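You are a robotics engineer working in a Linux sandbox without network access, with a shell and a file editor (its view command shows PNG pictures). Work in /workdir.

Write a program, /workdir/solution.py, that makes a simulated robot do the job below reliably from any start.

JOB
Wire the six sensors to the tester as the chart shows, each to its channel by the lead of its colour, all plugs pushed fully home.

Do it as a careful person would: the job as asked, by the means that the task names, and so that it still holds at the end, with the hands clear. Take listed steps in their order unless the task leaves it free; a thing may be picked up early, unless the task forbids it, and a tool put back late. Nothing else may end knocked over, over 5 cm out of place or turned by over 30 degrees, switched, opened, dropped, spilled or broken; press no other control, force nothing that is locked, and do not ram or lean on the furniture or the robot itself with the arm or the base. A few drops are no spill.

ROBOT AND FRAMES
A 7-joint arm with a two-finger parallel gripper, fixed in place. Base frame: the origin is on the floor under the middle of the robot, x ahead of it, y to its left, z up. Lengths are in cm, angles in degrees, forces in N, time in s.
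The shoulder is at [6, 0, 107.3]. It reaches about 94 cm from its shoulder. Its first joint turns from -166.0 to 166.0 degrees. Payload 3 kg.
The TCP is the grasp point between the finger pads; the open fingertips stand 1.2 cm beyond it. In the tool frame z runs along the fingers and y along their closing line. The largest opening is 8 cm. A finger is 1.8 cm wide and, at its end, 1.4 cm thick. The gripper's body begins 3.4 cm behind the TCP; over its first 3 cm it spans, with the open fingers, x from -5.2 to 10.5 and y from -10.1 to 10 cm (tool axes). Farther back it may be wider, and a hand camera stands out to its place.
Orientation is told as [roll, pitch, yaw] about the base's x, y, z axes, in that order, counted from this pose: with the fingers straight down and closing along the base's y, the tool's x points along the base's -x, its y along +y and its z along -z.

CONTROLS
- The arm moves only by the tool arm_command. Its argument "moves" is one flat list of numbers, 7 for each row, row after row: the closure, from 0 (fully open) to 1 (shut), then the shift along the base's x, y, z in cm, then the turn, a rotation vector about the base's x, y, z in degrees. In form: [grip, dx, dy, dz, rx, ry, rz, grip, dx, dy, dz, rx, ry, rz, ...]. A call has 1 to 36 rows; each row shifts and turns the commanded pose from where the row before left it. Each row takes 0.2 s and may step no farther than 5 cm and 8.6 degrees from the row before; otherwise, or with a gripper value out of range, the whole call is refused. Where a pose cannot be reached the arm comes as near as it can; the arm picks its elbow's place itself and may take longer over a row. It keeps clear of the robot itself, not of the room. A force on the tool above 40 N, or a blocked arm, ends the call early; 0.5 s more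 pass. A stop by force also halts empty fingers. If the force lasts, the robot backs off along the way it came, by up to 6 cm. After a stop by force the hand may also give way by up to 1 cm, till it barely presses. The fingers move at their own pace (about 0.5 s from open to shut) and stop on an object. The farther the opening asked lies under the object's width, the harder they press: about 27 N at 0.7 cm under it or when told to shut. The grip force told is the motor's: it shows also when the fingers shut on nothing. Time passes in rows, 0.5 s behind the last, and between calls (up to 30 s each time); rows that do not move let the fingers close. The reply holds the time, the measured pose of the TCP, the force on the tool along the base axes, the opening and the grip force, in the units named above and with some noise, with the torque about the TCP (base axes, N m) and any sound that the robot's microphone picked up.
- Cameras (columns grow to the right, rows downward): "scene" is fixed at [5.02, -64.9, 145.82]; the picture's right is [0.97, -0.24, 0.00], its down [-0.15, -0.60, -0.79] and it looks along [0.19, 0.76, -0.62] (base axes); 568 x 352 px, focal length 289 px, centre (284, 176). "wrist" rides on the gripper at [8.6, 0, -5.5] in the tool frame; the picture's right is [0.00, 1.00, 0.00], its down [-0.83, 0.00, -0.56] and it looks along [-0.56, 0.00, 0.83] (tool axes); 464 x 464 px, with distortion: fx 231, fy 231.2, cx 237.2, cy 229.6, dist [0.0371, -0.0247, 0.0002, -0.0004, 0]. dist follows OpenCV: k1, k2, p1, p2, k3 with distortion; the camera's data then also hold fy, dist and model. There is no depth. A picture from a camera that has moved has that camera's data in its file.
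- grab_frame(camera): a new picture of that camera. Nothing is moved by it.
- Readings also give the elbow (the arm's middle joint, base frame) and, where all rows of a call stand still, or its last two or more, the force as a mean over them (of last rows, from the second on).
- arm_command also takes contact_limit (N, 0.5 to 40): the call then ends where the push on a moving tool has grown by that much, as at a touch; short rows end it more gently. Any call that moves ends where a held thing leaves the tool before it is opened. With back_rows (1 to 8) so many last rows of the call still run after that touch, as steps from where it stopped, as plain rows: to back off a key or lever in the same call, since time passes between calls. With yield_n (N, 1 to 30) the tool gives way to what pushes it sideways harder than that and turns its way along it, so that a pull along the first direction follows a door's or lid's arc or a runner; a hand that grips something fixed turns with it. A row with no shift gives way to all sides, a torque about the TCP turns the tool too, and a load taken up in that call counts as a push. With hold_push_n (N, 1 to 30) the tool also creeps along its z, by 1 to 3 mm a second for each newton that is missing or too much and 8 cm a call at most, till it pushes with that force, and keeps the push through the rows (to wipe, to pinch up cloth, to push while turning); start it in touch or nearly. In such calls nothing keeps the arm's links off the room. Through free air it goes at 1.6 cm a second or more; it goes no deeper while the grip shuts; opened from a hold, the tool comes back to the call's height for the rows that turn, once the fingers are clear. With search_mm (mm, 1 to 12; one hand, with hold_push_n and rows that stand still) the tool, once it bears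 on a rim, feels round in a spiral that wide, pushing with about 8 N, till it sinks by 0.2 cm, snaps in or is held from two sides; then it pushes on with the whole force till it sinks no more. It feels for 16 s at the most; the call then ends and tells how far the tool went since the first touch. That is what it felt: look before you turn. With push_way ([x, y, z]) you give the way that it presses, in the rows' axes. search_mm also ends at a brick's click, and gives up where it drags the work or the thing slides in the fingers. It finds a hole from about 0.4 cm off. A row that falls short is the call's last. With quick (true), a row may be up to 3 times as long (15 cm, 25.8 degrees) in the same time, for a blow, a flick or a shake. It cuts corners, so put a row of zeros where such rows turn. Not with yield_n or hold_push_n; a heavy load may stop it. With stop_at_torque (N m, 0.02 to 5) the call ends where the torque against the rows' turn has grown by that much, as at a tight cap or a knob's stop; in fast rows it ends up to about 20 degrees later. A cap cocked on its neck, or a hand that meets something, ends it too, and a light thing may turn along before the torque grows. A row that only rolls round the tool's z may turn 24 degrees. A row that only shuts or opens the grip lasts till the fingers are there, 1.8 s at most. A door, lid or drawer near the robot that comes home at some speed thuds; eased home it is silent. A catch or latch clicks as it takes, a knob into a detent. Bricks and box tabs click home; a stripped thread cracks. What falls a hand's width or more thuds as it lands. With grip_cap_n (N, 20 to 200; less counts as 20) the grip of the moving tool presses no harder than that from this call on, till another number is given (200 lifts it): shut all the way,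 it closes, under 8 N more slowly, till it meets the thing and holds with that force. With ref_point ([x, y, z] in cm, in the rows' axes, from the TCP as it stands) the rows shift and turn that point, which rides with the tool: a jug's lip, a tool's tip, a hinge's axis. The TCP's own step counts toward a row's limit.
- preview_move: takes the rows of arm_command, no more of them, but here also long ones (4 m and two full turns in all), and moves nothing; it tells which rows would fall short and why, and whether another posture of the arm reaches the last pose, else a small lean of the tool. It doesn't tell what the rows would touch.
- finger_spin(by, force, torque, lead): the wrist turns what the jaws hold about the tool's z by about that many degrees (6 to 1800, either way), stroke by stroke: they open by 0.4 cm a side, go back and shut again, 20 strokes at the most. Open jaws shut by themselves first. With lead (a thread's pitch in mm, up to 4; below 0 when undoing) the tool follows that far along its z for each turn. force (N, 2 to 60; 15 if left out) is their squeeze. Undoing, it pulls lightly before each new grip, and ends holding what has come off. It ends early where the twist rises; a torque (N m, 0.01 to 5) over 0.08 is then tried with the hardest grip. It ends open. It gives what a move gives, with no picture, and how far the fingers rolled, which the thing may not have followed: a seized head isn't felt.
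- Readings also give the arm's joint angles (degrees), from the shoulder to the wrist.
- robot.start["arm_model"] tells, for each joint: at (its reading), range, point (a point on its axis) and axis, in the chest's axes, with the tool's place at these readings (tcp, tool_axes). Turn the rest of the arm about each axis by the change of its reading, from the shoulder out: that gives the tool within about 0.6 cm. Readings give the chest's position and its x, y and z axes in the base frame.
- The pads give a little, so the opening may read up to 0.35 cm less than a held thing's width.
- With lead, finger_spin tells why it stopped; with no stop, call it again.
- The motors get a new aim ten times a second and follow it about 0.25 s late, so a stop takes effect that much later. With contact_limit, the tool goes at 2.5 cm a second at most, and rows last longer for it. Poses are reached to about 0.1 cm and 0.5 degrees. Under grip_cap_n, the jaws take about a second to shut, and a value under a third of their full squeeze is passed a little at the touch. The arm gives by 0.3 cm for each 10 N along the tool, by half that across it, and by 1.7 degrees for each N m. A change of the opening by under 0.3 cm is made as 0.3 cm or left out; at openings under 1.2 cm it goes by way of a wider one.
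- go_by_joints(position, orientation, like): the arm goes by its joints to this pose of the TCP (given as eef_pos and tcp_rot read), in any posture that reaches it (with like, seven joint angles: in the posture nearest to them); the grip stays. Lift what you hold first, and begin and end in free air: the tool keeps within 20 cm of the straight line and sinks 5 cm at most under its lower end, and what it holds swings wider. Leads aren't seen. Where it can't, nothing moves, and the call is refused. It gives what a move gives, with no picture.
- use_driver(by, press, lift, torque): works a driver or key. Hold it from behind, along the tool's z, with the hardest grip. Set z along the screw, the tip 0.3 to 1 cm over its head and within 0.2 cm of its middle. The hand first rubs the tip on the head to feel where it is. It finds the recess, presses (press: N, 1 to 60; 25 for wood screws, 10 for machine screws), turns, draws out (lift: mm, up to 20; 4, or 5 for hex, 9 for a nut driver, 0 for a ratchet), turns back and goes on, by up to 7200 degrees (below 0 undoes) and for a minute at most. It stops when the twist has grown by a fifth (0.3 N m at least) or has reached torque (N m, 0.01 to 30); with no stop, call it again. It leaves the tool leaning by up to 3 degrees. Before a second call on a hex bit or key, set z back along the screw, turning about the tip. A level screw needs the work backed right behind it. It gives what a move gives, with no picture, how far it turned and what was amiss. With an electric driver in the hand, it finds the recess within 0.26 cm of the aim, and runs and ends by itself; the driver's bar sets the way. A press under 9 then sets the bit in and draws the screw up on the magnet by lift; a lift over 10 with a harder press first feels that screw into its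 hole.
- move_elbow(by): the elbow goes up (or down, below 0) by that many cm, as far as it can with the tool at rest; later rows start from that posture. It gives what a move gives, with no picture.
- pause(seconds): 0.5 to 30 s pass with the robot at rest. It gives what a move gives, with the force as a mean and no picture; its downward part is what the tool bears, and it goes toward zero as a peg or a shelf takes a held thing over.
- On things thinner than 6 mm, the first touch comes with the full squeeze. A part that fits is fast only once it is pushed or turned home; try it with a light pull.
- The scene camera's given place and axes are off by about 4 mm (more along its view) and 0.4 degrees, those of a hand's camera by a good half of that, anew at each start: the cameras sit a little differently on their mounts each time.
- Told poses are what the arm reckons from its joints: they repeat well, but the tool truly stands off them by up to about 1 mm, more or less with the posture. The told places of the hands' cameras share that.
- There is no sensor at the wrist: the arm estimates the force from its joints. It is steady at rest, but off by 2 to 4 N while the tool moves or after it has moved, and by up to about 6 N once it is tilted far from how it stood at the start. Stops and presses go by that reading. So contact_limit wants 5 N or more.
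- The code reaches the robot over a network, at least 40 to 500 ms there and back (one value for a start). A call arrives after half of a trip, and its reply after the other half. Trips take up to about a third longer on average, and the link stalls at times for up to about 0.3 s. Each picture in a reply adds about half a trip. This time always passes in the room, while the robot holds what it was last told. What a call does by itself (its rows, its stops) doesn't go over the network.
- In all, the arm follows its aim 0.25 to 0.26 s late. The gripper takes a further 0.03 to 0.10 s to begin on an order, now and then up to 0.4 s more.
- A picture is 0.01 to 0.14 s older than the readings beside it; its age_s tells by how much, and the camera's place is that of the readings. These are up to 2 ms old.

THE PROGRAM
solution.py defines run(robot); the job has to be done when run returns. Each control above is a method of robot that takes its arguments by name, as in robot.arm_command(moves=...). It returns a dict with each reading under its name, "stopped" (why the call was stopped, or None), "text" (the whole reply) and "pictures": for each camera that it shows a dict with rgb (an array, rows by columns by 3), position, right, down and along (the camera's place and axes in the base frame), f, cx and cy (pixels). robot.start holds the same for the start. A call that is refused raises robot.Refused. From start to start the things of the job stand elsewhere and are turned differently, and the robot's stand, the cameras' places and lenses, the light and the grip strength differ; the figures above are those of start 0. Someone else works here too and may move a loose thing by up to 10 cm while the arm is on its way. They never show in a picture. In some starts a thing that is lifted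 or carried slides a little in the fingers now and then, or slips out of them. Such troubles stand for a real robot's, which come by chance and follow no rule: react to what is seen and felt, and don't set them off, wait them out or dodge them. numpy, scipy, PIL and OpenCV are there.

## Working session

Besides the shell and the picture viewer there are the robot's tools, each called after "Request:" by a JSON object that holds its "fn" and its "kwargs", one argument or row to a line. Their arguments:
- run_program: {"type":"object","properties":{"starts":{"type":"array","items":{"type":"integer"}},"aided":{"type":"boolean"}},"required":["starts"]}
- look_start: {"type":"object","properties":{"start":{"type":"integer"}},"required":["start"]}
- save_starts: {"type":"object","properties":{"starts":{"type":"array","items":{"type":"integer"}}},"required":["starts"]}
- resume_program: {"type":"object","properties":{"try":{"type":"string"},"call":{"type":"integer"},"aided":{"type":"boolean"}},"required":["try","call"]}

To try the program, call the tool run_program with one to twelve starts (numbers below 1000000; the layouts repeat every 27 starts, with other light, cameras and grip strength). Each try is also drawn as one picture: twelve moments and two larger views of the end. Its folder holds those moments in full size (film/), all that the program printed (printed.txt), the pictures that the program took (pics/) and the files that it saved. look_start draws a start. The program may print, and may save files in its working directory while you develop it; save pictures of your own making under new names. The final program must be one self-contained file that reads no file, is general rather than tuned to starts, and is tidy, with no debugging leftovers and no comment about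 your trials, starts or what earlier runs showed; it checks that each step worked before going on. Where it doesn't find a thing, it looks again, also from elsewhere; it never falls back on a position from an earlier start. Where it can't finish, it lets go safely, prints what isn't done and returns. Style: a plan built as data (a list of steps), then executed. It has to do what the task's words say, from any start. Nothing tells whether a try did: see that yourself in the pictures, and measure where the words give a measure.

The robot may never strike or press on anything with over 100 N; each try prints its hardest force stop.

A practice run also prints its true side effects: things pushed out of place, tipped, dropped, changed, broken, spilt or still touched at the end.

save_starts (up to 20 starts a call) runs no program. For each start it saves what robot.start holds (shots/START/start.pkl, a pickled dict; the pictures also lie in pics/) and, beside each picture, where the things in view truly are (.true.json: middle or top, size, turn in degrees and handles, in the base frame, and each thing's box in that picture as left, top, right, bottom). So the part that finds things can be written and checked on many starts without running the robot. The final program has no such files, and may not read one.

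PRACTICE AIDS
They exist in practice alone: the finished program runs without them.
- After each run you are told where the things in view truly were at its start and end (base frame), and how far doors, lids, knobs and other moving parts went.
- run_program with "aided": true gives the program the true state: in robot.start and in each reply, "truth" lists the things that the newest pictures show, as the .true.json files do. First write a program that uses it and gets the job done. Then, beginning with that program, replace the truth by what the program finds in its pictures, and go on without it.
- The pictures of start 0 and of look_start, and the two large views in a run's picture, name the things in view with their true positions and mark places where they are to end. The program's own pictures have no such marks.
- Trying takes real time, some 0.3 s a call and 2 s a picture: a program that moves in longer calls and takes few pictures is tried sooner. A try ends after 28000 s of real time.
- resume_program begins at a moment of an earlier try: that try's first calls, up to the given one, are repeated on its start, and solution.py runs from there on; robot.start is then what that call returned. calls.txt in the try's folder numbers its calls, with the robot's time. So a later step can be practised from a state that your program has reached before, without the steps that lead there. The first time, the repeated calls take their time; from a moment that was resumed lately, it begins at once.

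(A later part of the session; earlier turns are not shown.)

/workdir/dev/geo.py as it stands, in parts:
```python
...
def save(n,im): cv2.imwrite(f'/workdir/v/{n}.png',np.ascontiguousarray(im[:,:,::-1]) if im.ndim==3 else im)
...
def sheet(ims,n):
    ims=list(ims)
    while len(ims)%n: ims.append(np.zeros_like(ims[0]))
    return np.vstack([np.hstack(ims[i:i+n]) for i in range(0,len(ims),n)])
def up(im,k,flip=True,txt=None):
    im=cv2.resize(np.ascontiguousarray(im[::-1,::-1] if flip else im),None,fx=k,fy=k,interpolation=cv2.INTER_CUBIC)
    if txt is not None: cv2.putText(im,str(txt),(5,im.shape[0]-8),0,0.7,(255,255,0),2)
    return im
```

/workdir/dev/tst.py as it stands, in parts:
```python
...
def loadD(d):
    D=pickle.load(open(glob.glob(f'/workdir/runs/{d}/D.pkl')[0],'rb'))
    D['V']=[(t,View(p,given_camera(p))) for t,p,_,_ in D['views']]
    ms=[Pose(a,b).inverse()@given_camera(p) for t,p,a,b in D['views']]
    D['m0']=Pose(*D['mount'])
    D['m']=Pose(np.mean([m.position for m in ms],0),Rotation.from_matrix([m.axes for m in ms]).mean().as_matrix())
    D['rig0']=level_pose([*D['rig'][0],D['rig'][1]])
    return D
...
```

```bash
cd /workdir && ls && cat src/10_head.py src/20_geom.py
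```

```text
dev
pics
runs
shots
solution.py
src
start0
v
"""Wire six sensors to a tester as its chart shows.

Lengths are in cm, angles in degrees, forces in N.  The rig frame has its origin on
the bench under the middle of the row of sockets, x into the sockets, y to the left
and z up.  A plug's frame has its origin in the plug's middle and x along its pin.
"""
import itertools

import cv2
import numpy as np
from scipy import ndimage, optimize
from scipy.spatial.transform import Rotation

UP = np.array([0.0, 0.0, 1.0])

# The robot.
SHOULDER = np.array([6.0, 0.0, 107.3])
ARM_LENGTH, WRIST_OFFSET, HAND_LENGTH = 71.9, 8.8, 20.7
FINGERS_DOWN = np.diag([-1.0, 1.0, -1.0])
FULL_GAP = 8.0

# The tester and the sensors.
SOCKET_Y = np.array([33.1, 26.5, 19.9, 11.0, 6.6, 2.2, -2.2, -6.6, -11.0, -19.9, -26.5, -33.1])
ON_TESTER = np.abs(SOCKET_Y) < 15
SOCKET_HEIGHT = 4.12
TESTER_TOP, TESTER_HALF_WIDTH = 8.8, 14.3
SENSOR_TOP, RAIL_HALF_WIDTH = 5.7, 36.6


class Unfinished(Exception):
    """The job cannot be taken any further."""


# ---------------------------------------------------------------- geometry

def turn(axis, angle):
    return Rotation.from_euler(axis, angle, degrees=True).as_matrix()


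def heading(yaw):
    return np.array([np.cos(np.radians(yaw)), np.sin(np.radians(yaw)), 0.0])


def bearing(vector):
    return np.degrees(np.arctan2(vector[1], vector[0]))


def wrap(angle):
    return (angle + 180.0) % 360.0 - 180.0


def tool_axes(yaw, lean, roll=0.0):
    """Tool axes facing `yaw`, the fingers leaning that way, rolled about that way."""
    return turn('z', yaw) @ turn('x', roll) @ turn('y', -lean) @ FINGERS_DOWN


def grid(rows, columns):
    """Points rows[i] + columns[j] as an array of rows by columns by 3."""
    return np.asarray(rows)[:, None, :] + np.asarray(columns)[None, :, :]


def steps(low, high, step):
    return np.linspace(low, high, int(round(abs(high - low) / step)) + 1)


class Pose:
    """A position and three axes (the columns of a rotation matrix)."""

    def __init__(self, position, axes):
        self.position = np.array(position, float)
        self.axes = np.array(axes, float)

    def __call__(self, points):
        return np.asarray(points, float) @ self.axes.T + self.position

    def __matmul__(self, other):
        return Pose(self(other.position), self.axes @ other.axes)

    def local(self, points):
        return (np.asarray(points, float) - self.position) @ self.axes

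    def inverse(self):
        return Pose(-self.position @ self.axes, self.axes.T)

    def shifted(self, shift):
        return Pose(self.position + shift, self.axes)

    @property
    def yaw(self):
        return bearing(self.axes[:, 0])


def small_pose(numbers):
    """The pose given by a shift and a rotation vector."""
    return Pose(numbers[:3], Rotation.from_rotvec(numbers[3:6], degrees=True).as_matrix())


def level_pose(numbers):
    """The pose given by a position and a yaw."""
    return Pose(numbers[:3], turn('z', numbers[3]))


def reach_margin(tool):
    """How much farther the arm could stretch with the tool at this pose."""
    x, y, z = tool.local(SHOULDER) + [0.0, 0.0, HAND_LENGTH]
    return ARM_LENGTH - np.hypot(np.hypot(x, y) - WRIST_OFFSET, z)


class View:
    """A picture with its lens and the pose of its camera."""

    def __init__(self, picture, camera):
        self.picture = picture
        self.rgb = picture['rgb']
        self.camera = camera

    def seen_from(self, camera):
        return View(self.picture, camera)

    def project(self, points):
        lens = self.picture
        local = self.camera.local(points)
        depth = np.maximum(local[..., 2], 1e-3)
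        x, y = local[..., 0] / depth, local[..., 1] / depth
        k1, k2, p1, p2, k3 = lens.get('dist', np.zeros(5))
        r2 = np.minimum(x * x + y * y, 2.2)
        gain = 1 + r2 * (k1 + r2 * (k2 + r2 * k3))
        u = x * gain + 2 * p1 * x * y + p2 * (r2 + 2 * x * x)
        v = y * gain + 2 * p2 * x * y + p1 * (r2 + 2 * y * y)
        return np.stack([lens['f'] * u + lens['cx'],
                         lens.get('fy', lens['f']) * v + lens['cy']], -1)

    def holds(self, points, border=2):
        pixels = self.project(points)
        size = np.array(self.rgb.shape[1::-1])
        return np.all((pixels >= border) & (pixels <= size - 1 - border), axis=-1)

    def sample(self, points, image=None):
        """The image's values at a grid of points in the room."""
        image = self.rgb if image is None else image
        pixels = np.clip(self.project(points), -9, 9999).astype(np.float32)
        return cv2.remap(image, pixels[..., 0], pixels[..., 1], cv2.INTER_LINEAR)

    def grey(self):
        return self.rgb.astype(np.float32).mean(axis=2)


def likeness(a, b):
    """Normalised correlation of two arrays."""
    a, b = a - a.mean(), b - b.mean()
    return float((a * b).sum() / (np.sqrt((a * a).sum() * (b * b).sum()) + 1e-6))


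def climb(score, start, sizes, rounds=300):
    """The numbers near `start` with the best score, and that score."""
    simplex = np.vstack([np.zeros(len(start)), np.eye(len(start))])
    found = optimize.minimize(lambda x: -score(start + x * sizes), simplex[0], method='Nelder-Mead',
                              options=dict(initial_simplex=simplex, xatol=0.02, fatol=1e-4, maxfev=rounds))
    return start + found.x * sizes, -found.fun
```

```bash
cd /workdir && cat src/30_arm.py src/40_rig.py
```

```text
# ---------------------------------------------------------------- the arm

def given_camera(picture):
    axes = np.array([picture['right'], picture['down'], picture['along']], float).T
    return Pose(picture['position'], Rotation.from_matrix(axes).as_matrix())


class Arm:
    """Moves the tool to poses in the base frame and takes calibrated wrist pictures."""

    def __init__(self, robot):
        self.robot = robot
        self.reading = robot.start
        self.aim = self.pose
        self.gap = FULL_GAP
        self.heard = ''
        self.given_mount = self.pose.inverse() @ given_camera(robot.start['pictures']['wrist'])
        self.camera_fix = small_pose(np.zeros(6))

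    @property
    def pose(self):
        axes = Rotation.from_euler('xyz', self.reading['tcp_rot'], degrees=True).as_matrix()
        return Pose(self.reading['eef_pos'], axes @ FINGERS_DOWN)

    @property
    def force(self):
        return np.array(self.reading.get('mean force', self.reading['wrist_force']), float)

    @property
    def mount(self):
        """The camera's pose in the tool frame."""
        return self.given_mount @ self.camera_fix

    def look(self):
        picture = self.robot.grab_frame(camera='wrist')['pictures']['wrist']
        return View(picture, given_camera(picture) @ self.camera_fix)

    def rows(self, start, end, stride):
        shift = end.position - start.position
        spin = Rotation.from_matrix(end.axes @ start.axes.T).as_rotvec(degrees=True)
        count = int(np.ceil(max(np.linalg.norm(shift) / stride, np.linalg.norm(spin) / 8.0, 1e-6)))
        return [[1 - self.gap / FULL_GAP, *(shift / count), *(spin / count)]] * count

    def command(self, rows, **options):
        """Run rows; False if they were cut short."""
        for first in range(0, len(rows), 36):
            moves = [float(value) for row in rows[first:first + 36] for value in row]
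            self.reading = self.robot.arm_command(moves=moves, **options)
            self.heard += str(self.reading.get('heard', ''))
            if self.reading['stopped'] or 'out of reach' in self.reading['text']:
                self.aim = self.pose
                return False
        return True

    def go(self, *path, gap=None, stride=4.0, **options):
        """Pass through the poses and come to rest; False if the arm did not get there."""
        self.gap = self.gap if gap is None else gap
        rows = []
        for pose in path:
            rows += self.rows(self.aim, pose, stride)
            self.aim = pose
        return self.command(rows + self.rows(self.aim, self.aim, stride) * 2, **options)


# ---------------------------------------------------------------- tester and sensors

def lid_pattern(step):
    """Points on the tester's lid in the rig frame, and how light each one is."""
    points = grid(np.outer(steps(0.4, 12.4, step), [1, 0, 0]), np.outer(steps(-14, 14, step), [0, 1, 0]))
    x, y = points[..., 0], points[..., 1]
    off_label = np.abs(y[..., None] - SOCKET_Y[ON_TESTER]).min(axis=-1)
    labels = np.clip((1.4 - np.maximum(np.abs(x - 2.4), off_label)) / step + 0.5, 0, 1)
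    strip = np.clip(np.minimum(1.1 - np.abs(x - 10.4), 10 - np.abs(y)) / step + 0.5, 0, 1)
    light = cv2.GaussianBlur((1 - 0.7 * labels - 0.6 * strip).astype(np.float32), (0, 0), 0.25 / step)
    return points + TESTER_TOP * UP, light


def fit_rig(views, rig):
    """Refine the rig's pose on the pattern of the tester's lid; also tells how well it fits."""
    points, light = lid_pattern(0.2)
    reds = [cv2.GaussianBlur(view.rgb[..., 0].astype(np.float32), (0, 0), 0.8) for view in views]

    def score(numbers):
        lid = level_pose(numbers)(points)
        return np.mean([likeness(view.sample(lid, red), light) for view, red in zip(views, reds)])

    numbers = np.r_[rig.position, rig.yaw]
    for _ in range(2):
        numbers, fit = climb(score, numbers, np.array([0.6, 0.6, 0.6, 2.0]))
    return level_pose(numbers), fit


def search_rig(view, facing):
    """The best match for the tester's lid at any bench height, and how well it fits."""
    step = 0.4
    points, light = lid_pattern(step)
    red = view.rgb[..., 0].astype(np.float32)
    middle = SHOULDER + 68 * heading(facing)
    span = steps(-52, 52, step)
    centre = (len(span) - 1) / 2
    grain = np.random.default_rng(0).normal(0, 4, (len(span), len(span))).astype(np.float32)
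    matches = []
    for height in SHOULDER[2] + steps(-36, -12, 2.0):
        plan = view.sample(grid(np.outer(span, [1, 0, 0]), np.outer(span, [0, 1, 0]))
                           + [middle[0], middle[1], height], red)
        for yaw in facing + steps(-70, 70, 5.0):
            turned = cv2.warpAffine(plan, cv2.getRotationMatrix2D((centre, centre), -yaw, 1), plan.shape)
            _, fit, _, (column, row) = cv2.minMaxLoc(cv2.matchTemplate(turned + grain, light,
                                                                       cv2.TM_CCOEFF_NORMED))
            corner = turn('z', yaw) @ ([span[row], span[column], 0] - points[0, 0])
            matches.append((fit, level_pose([*(corner + [middle[0], middle[1], height]), yaw])))
    matches.sort(key=lambda match: -match[0])
    return max((fit_rig([view], rig) for _, rig in matches[:4]), key=lambda found: found[1])


def find_ring(view, rig, centre, on_tester, span):
    """The pixel of the socket ring near `centre`, or None if none shows there."""
    step = 0.05
    across = steps(-1.25, 1.25, step)
    radius = np.hypot(*np.meshgrid(across, across))
    if on_tester:
        pattern = (radius > 1.03) | ((radius < 0.63) & (radius > 0.33))
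    else:
        pattern = (radius > 0.4) & (radius < 0.92)
    pattern = cv2.GaussianBlur(pattern.astype(np.float32), (0, 0), 1.4)
    wide = steps(-1.25 - span, 1.25 + span, step)
    points = centre + grid(np.outer(wide, UP), np.outer(wide, rig.axes[:, 1]))
    sight = centre - view.camera.position
    if not view.holds(centre, 14) or sight @ rig.axes[:, 0] < 0.5 * np.linalg.norm(sight):
        return None
    fits = cv2.matchTemplate(view.sample(points, view.grey()), pattern, cv2.TM_CCOEFF_NORMED)
    row, column = np.unravel_index(fits.argmax(), fits.shape)
    if fits[row, column] < 0.8 or not 0 < min(row, column) <= max(row, column) < len(fits) - 1:
        return None
    offset = [step * (index + 0.5 * (a - c) / (a - 2 * b + c)) - span
              for index, (a, b, c) in ((row, fits[row - 1:row + 2, column]),
                                       (column, fits[row, column - 1:column + 2]))]
    return view.project(centre + offset[0] * UP + offset[1] * rig.axes[:, 1])


def nominal_sockets():
    return np.outer(SOCKET_Y, [0, 1, 0]) + SOCKET_HEIGHT * UP
```

```bash
cd /workdir && cat dev/geo.py dev/tst.py dev/t_survey.py dev/cal1.py dev/cal2.py; nproc; free -g
```

```text
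import numpy as np, cv2, pickle, json
def cam_R(p): return np.array([p['right'],p['down'],p['along']],float)
def project(p,P):
    P=np.asarray(P,float); q=(P-np.asarray(p['position']))@cam_R(p).T
    z=np.maximum(q[...,2],1e-3)
    x=q[...,0]/z; y=q[...,1]/z
    if 'dist' in p:
        k1,k2,p1,p2,k3=p['dist']; r2=np.minimum(x*x+y*y,2.5)
        s=1+k1*r2+k2*r2*r2+k3*r2**3
        x,y=x*s+2*p1*x*y+p2*(r2+2*x*x), y*s+p1*(r2+2*y*y)+2*p2*x*y
    return np.stack([p['f']*x+p['cx'],p.get('fy',p['f'])*y+p['cy']],-1)
def ray(p,uv):
    uv=np.asarray(uv,float)
    xd=(uv[...,0]-p['cx'])/p['f']; yd=(uv[...,1]-p['cy'])/p.get('fy',p['f'])
    x,y=xd.copy(),yd.copy()
    if 'dist' in p:
        k1,k2,p1,p2,k3=p['dist']
        for _ in range(10):
            r2=x*x+y*y; s=1+k1*r2+k2*r2*r2+k3*r2**3
            x,y=(xd-2*p1*x*y-p2*(r2+2*x*x))/s,(yd-p1*(r2+2*y*y)-2*p2*x*y)/s
    d=np.stack([x,y,np.ones_like(x)],-1)@cam_R(p)
    return d/np.linalg.norm(d,axis=-1,keepdims=True)
def tri(obs):
    A=np.zeros((3,3));b=np.zeros(3)
    for p,uv in obs:
        d=ray(p,uv);M=np.eye(3)-np.outer(d,d);A+=M;b+=M@np.asarray(p['position'])
    X=np.linalg.solve(A,b)
    return X,[np.round(project(p,X)-uv,1) for p,uv in obs]
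def warp(p,o,u,v,w,h,res):
    a=np.arange(int(w/res))*res;b=np.arange(int(h/res))*res
    P=np.asarray(o)+a[None,:,None]*np.asarray(u)+b[:,None,None]*np.asarray(v)
    uv=project(p,P).astype(np.float32)
    return cv2.remap(p['rgb'],uv[...,0],uv[...,1],cv2.INTER_CUBIC)
def start(i): return pickle.load(open(f'/workdir/shots/{i}/start.pkl','rb'))
def save(n,im): cv2.imwrite(f'/workdir/v/{n}.png',np.ascontiguousarray(im[:,:,::-1]) if im.ndim==3 else im)
def pics(run,cam='wrist'):
    import glob,os
    out={}
    for f in sorted(glob.glob(f'/workdir/runs/{run}*/pics/*_{cam}.json')):
        p=json.load(open(f)); p['rgb']=cv2.imread(f[:-5]+'.png')[:,:,::-1].copy()
        out[int(os.path.basename(f).split('_')[0])]=p
    return out
def sheet(ims,n):
    ims=list(ims)
    while len(ims)%n: ims.append(np.zeros_like(ims[0]))
    return np.vstack([np.hstack(ims[i:i+n]) for i in range(0,len(ims),n)])
def up(im,k,flip=True,txt=None):
    im=cv2.resize(np.ascontiguousarray(im[::-1,::-1] if flip else im),None,fx=k,fy=k,interpolation=cv2.INTER_CUBIC)
    if txt is not None: cv2.putText(im,str(txt),(5,im.shape[0]-8),0,0.7,(255,255,0),2)
    return im
import glob
exec(''.join(open(f).read() for f in sorted(glob.glob('/workdir/src/[1-8]*.py'))))
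import geo, pickle, json, time
from geo import save, up, sheet
def loadD(d):
    D=pickle.load(open(glob.glob(f'/workdir/runs/{d}/D.pkl')[0],'rb'))
    D['V']=[(t,View(p,given_camera(p))) for t,p,_,_ in D['views']]
    ms=[Pose(a,b).inverse()@given_camera(p) for t,p,a,b in D['views']]
    D['m0']=Pose(*D['mount'])
    D['m']=Pose(np.mean([m.position for m in ms],0),Rotation.from_matrix([m.axes for m in ms]).mean().as_matrix())
    D['rig0']=level_pose([*D['rig'][0],D['rig'][1]])
    return D
ST=[0,1,3,6,9,10,13,16,20,22,24,26]

import pickle
def run(robot):
    arm=Arm(robot); D={'mount':(arm.given_mount.position,arm.given_mount.axes),'views':[]}
    def look(tag):
        v=arm.look(); D['views'].append((tag,v.picture,arm.pose.position,arm.pose.axes)); return v
    try:
        for facing in (35,0,70):
            arm.go(Pose(SHOULDER+38*heading(facing)+5*UP,tool_axes(facing,12)))
            rig,fit=search_rig(look('search'),facing)
            print(facing,rig.position.round(1),round(rig.yaw,1),round(fit,2),file=open('o.txt','a'))
            if fit>0.82: break
        else: return
        def at(x,y,z,yaw,lean): return rig@Pose([x,y,z],tool_axes(yaw,lean))
        arm.go(at(-16,0,28,0,15)); v=look('lid')
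        rig,fit=fit_rig([v],rig); print(rig.position.round(1),round(rig.yaw,1),round(fit,2),file=open('o.txt','a'))
        D['rig']=(rig.position,rig.yaw)
        for tag,p in [('chart',(-4,0,33,0,30)),('cal',(-12,-4,15,30,0)),('cal',(-9,-23,11,0,20)),('cal',(-9,0,11,0,20)),('cal',(-12,4,15,-30,0)),('cal',(-10,23,11,0,20)),
                      ('over',(-17,26,24,0,-5)),('over',(-14,0,24,0,-10)),('over',(-14,-26,24,0,-10))]:
            ok=arm.go(at(*p)); look(tag)
            if not ok: print(p,arm.reading['text'][-150:],reach_margin(at(*p)),file=open('o.txt','a'))
        arm.go(at(-20,0,24,0,0),gap=3.0); look('g3'); D['g3']=arm.reading['finger_gap']
        arm.go(at(-20,0,24,0,0),gap=0); look('g0')
    finally:
        pickle.dump(D,open('D.pkl','wb'))
from tst import *
ims=[];out={}
for s in ST:
    D=loadD(f'007_start{s}'); views=[v for t,v in D['V'] if t in('cal','lid')]
    x=np.r_[np.zeros(6),D['rig0'].position,D['rig0'].yaw]
    for span in (1.2,0.4):
        rig=level_pose(x[6:]); S=rig(nominal_sockets()); fix=small_pose(x)
        obs=[(v,i,find_ring(v.seen_from(v.camera@fix),rig,S[i],ON_TESTER[i],span)) for v in views for i in range(12)]
        obs=[o for o in obs if o[2] is not None]
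        def f(x):
            S=level_pose(x[6:])(nominal_sockets()); fix=small_pose(x)
            return np.concatenate([v.seen_from(v.camera@fix).project(S[i])-uv for v,i,uv in obs]+[x[:6]*0.3])
        r=optimize.least_squares(f,x,loss='soft_l1',f_scale=0.3); x=r.x
    m=D['m']@small_pose(x)
    print(s,len(obs),x.round(2),r.fun[:-6].std().round(2),m.position.round(2),(D['m'].position-D['m0'].position).round(2))
    out[s]=x
    M=np.max([v.grey() for t,v in D['V'] if t not in('g0','g3')],axis=0)
    v=View(D['V'][0][1].picture,m)
    im=v.sample(grid(np.outer(steps(-2,2,0.02),[0,0,1]),np.outer(steps(6,-6,0.02),[0,1,0]))+[0.9,0,0],M).astype(np.uint8)
    ims.append(im)
pickle.dump(out,open('ba1.pkl','wb'))
save('a',sheet(ims,3))
from tst import *
np.set_printoptions(suppress=True,linewidth=200)
for s in (3,26):
    D=loadD(f'007_start{s}')
    print(D['m0'].position.round(2))
    for t,p,a,b in D['views']:
        m=Pose(a,b).inverse()@given_camera(p); print(t,(m.position-D['m0'].position).round(2),Rotation.from_matrix(m.axes@D['m0'].axes.T).as_rotvec(degrees=True).round(2),p['age_s'])
out=pickle.load(open('ba1.pkl','rb'))
def edge(prof,xs):
    g=np.abs(np.gradient(ndimage.gaussian_filter1d(prof,2))); i=g.argmax(); w=g[max(i-6,0):i+7]**2; return (xs[max(i-6,0):i+7]*w).sum()/w.sum()
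R=[]
for s in ST:
    D=loadD(f'007_start{s}'); m=D['m']@small_pose(out[s]); row=[]
    M=np.max([v.grey() for t,v in D['V'] if t not in('g0','g3')],axis=0); v=View(D['V'][0][1].picture,m)
    def S(zs,ys,M): return v.sample(grid(np.outer(zs,[0,0,1]),np.outer(ys,[0,1,0]))+[0.9,0,0],M)
    for sg in (1,-1):
        ys=steps(4.5,5.25,0.01); row.append(edge(S(steps(-0.2,0.6,0.05),sg*ys,M).mean(0),ys))
    for sg in (1,-1):
        zs=steps(0.5,1.5,0.01); row.append(edge(S(zs,sg*steps(4.2,4.6,0.05),M).mean(1),zs))
    for sg in (1,-1):
        zs=steps(-1.9,-0.9,0.01); row.append(edge(S(zs,sg*steps(3.5,3.7,0.05),M).mean(1),zs))
    for tag in ('g3','g0'):
      G=dict(D['V'])[tag].grey(); g=D['g3']/2 if tag=='g3' else 0
      for sg in (1,-1):
        ys=steps(0.55,1.2,0.01); row.append(edge(S(steps(-0.2,0.6,0.05),sg*(ys+g),G).mean(0),ys))
    R.append(row); print(s,np.round(row,2))
print(np.mean(R,0).round(3),np.std(R,0).round(3))
2
               total        used        free      shared  buff/cache   available
Mem:               3           0           3           0           0           3
Swap:              0           0           0
```

View /workdir/start0/pics/000_scene.png

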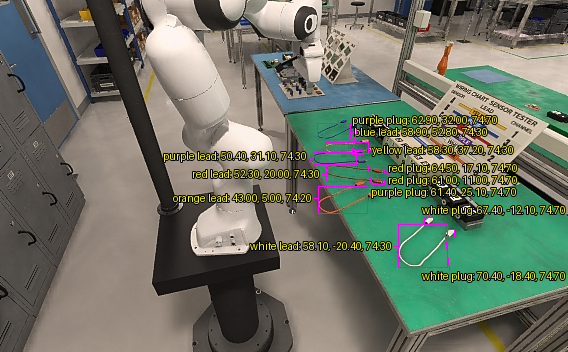

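```bash
cd /workdir/dev && cat > x.py <<'E'
from tst import *
D=loadD('007_start3')
print([t for t,v in D['V']])
save('a',sheet([up(v.rgb,1,txt=t) for t,v in D['V']][:12],4))
E
python3 x.py; cat ../runs/007_start3/calls.txt | head -40; ls ../runs/007_start3; python3 -c "
import json;d=json.load(open('/workdir/shots/3/pics/000_scene.true.json'));print(json.dumps(d)[:1500])"
```

```text
['search', 'lid', 'chart', 'cal', 'cal', 'cal', 'cal', 'cal', 'over', 'over', 'over', 'g3', 'g0']
1 2.4 s arm_command
2 2.4 s grab_frame
3 5.6 s arm_command
4 5.7 s grab_frame
5 7.5 s arm_command
6 7.6 s grab_frame
7 9.8 s arm_command
8 9.9 s grab_frame
9 12.0 s arm_command
10 12.1 s grab_frame
11 14.3 s arm_command
12 14.4 s grab_frame
13 16.4 s arm_command
14 16.5 s grab_frame
15 18.5 s arm_command
16 18.5 s grab_frame
17 20.4 s arm_command
18 20.4 s grab_frame
19 22.8 s arm_command
20 22.9 s grab_frame
21 25.3 s arm_command
22 25.4 s grab_frame
23 27.8 s arm_command
24 27.9 s grab_frame
25 29.3 s arm_command
26 29.4 s grab_frame
D.pkl
calls.txt
film
film.png
o.txt
pics
printed.txt
solution.py
{"time_s": 0.0, "things": [{"name": "yellow lead", "centre": [18.1, 52.3, 74.3], "corners": [[23.4, 61.1, 74.7], [10.8, 50.1, 74.2], [14.4, 45.8, 74.2], [27.8, 55.7, 74.7]], "top_z": 74.7, "box": [349, 164, 383, 174]}, {"name": "blue lead", "centre": [13.3, 65.5, 74.3], "corners": [[20.2, 73.1, 74.7], [13.7, 75.8, 74.7], [8.5, 59.2, 74.2], [12.3, 57.9, 74.2]], "top_z": 74.7, "box": [351, 150, 376, 163]}, {"name": "red lead", "centre": [46.8, 37.6, 74.3], "corners": [[55.9, 42.4, 74.7], [50.7, 47.1, 74.7], [40.1, 33.7, 74.2], [43.3, 30.4, 74.2]], "top_z": 74.7, "box": [398, 194, 439, 210]}, {"name": "red plug", "centre": [57.4, 44.1, 74.7], "size": [1.4, 1.4, 5.0], "yaw": -42.0, "tilt": 90, "foot_top_z":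 [74.0, 75.4]}, {"name": "purple lead", "centre": [35.2, 49.4, 74.3], "corners": [[43.9, 54.8, 74.7], [38.4, 59.2, 74.7], [28.6, 45.6, 74.2], [33.1, 42.2, 74.2]], "top_z": 74.7, "box": [379, 174, 415, 189]}, {"name": "white lead", "centre": [59.4, 11.6, 74.3], "corners": [[68.7, 16.1, 74.7], [63.7, 21.0, 74.7], [52.9, 8.2, 74.2], [56.0, 4.5, 74.2]], "top_z": 74.7, "box": [421, 242, 474, 268]}, {"name": "white plug", "centre": [65.3, 22.6, 74.7], "size": [1.4, 1.4, 5.0], "yaw": -45.0, "tilt": 90, "foot_top_z": [74.0, 75.4], "box": [457, 239, 469, 244]}, {"name": "white plug", "centre": [70.3, 17.7, 74.7], "size": [1.4, 1.4, 5.0], "yaw": -45.0, "tilt": 90, "foot_top_z": [74.0, 75.4], "box": [474, 254, 485, 259]}, {"name": "orange lead", "centre": [53.6, 20.6, 74.3], "corners": [[
```

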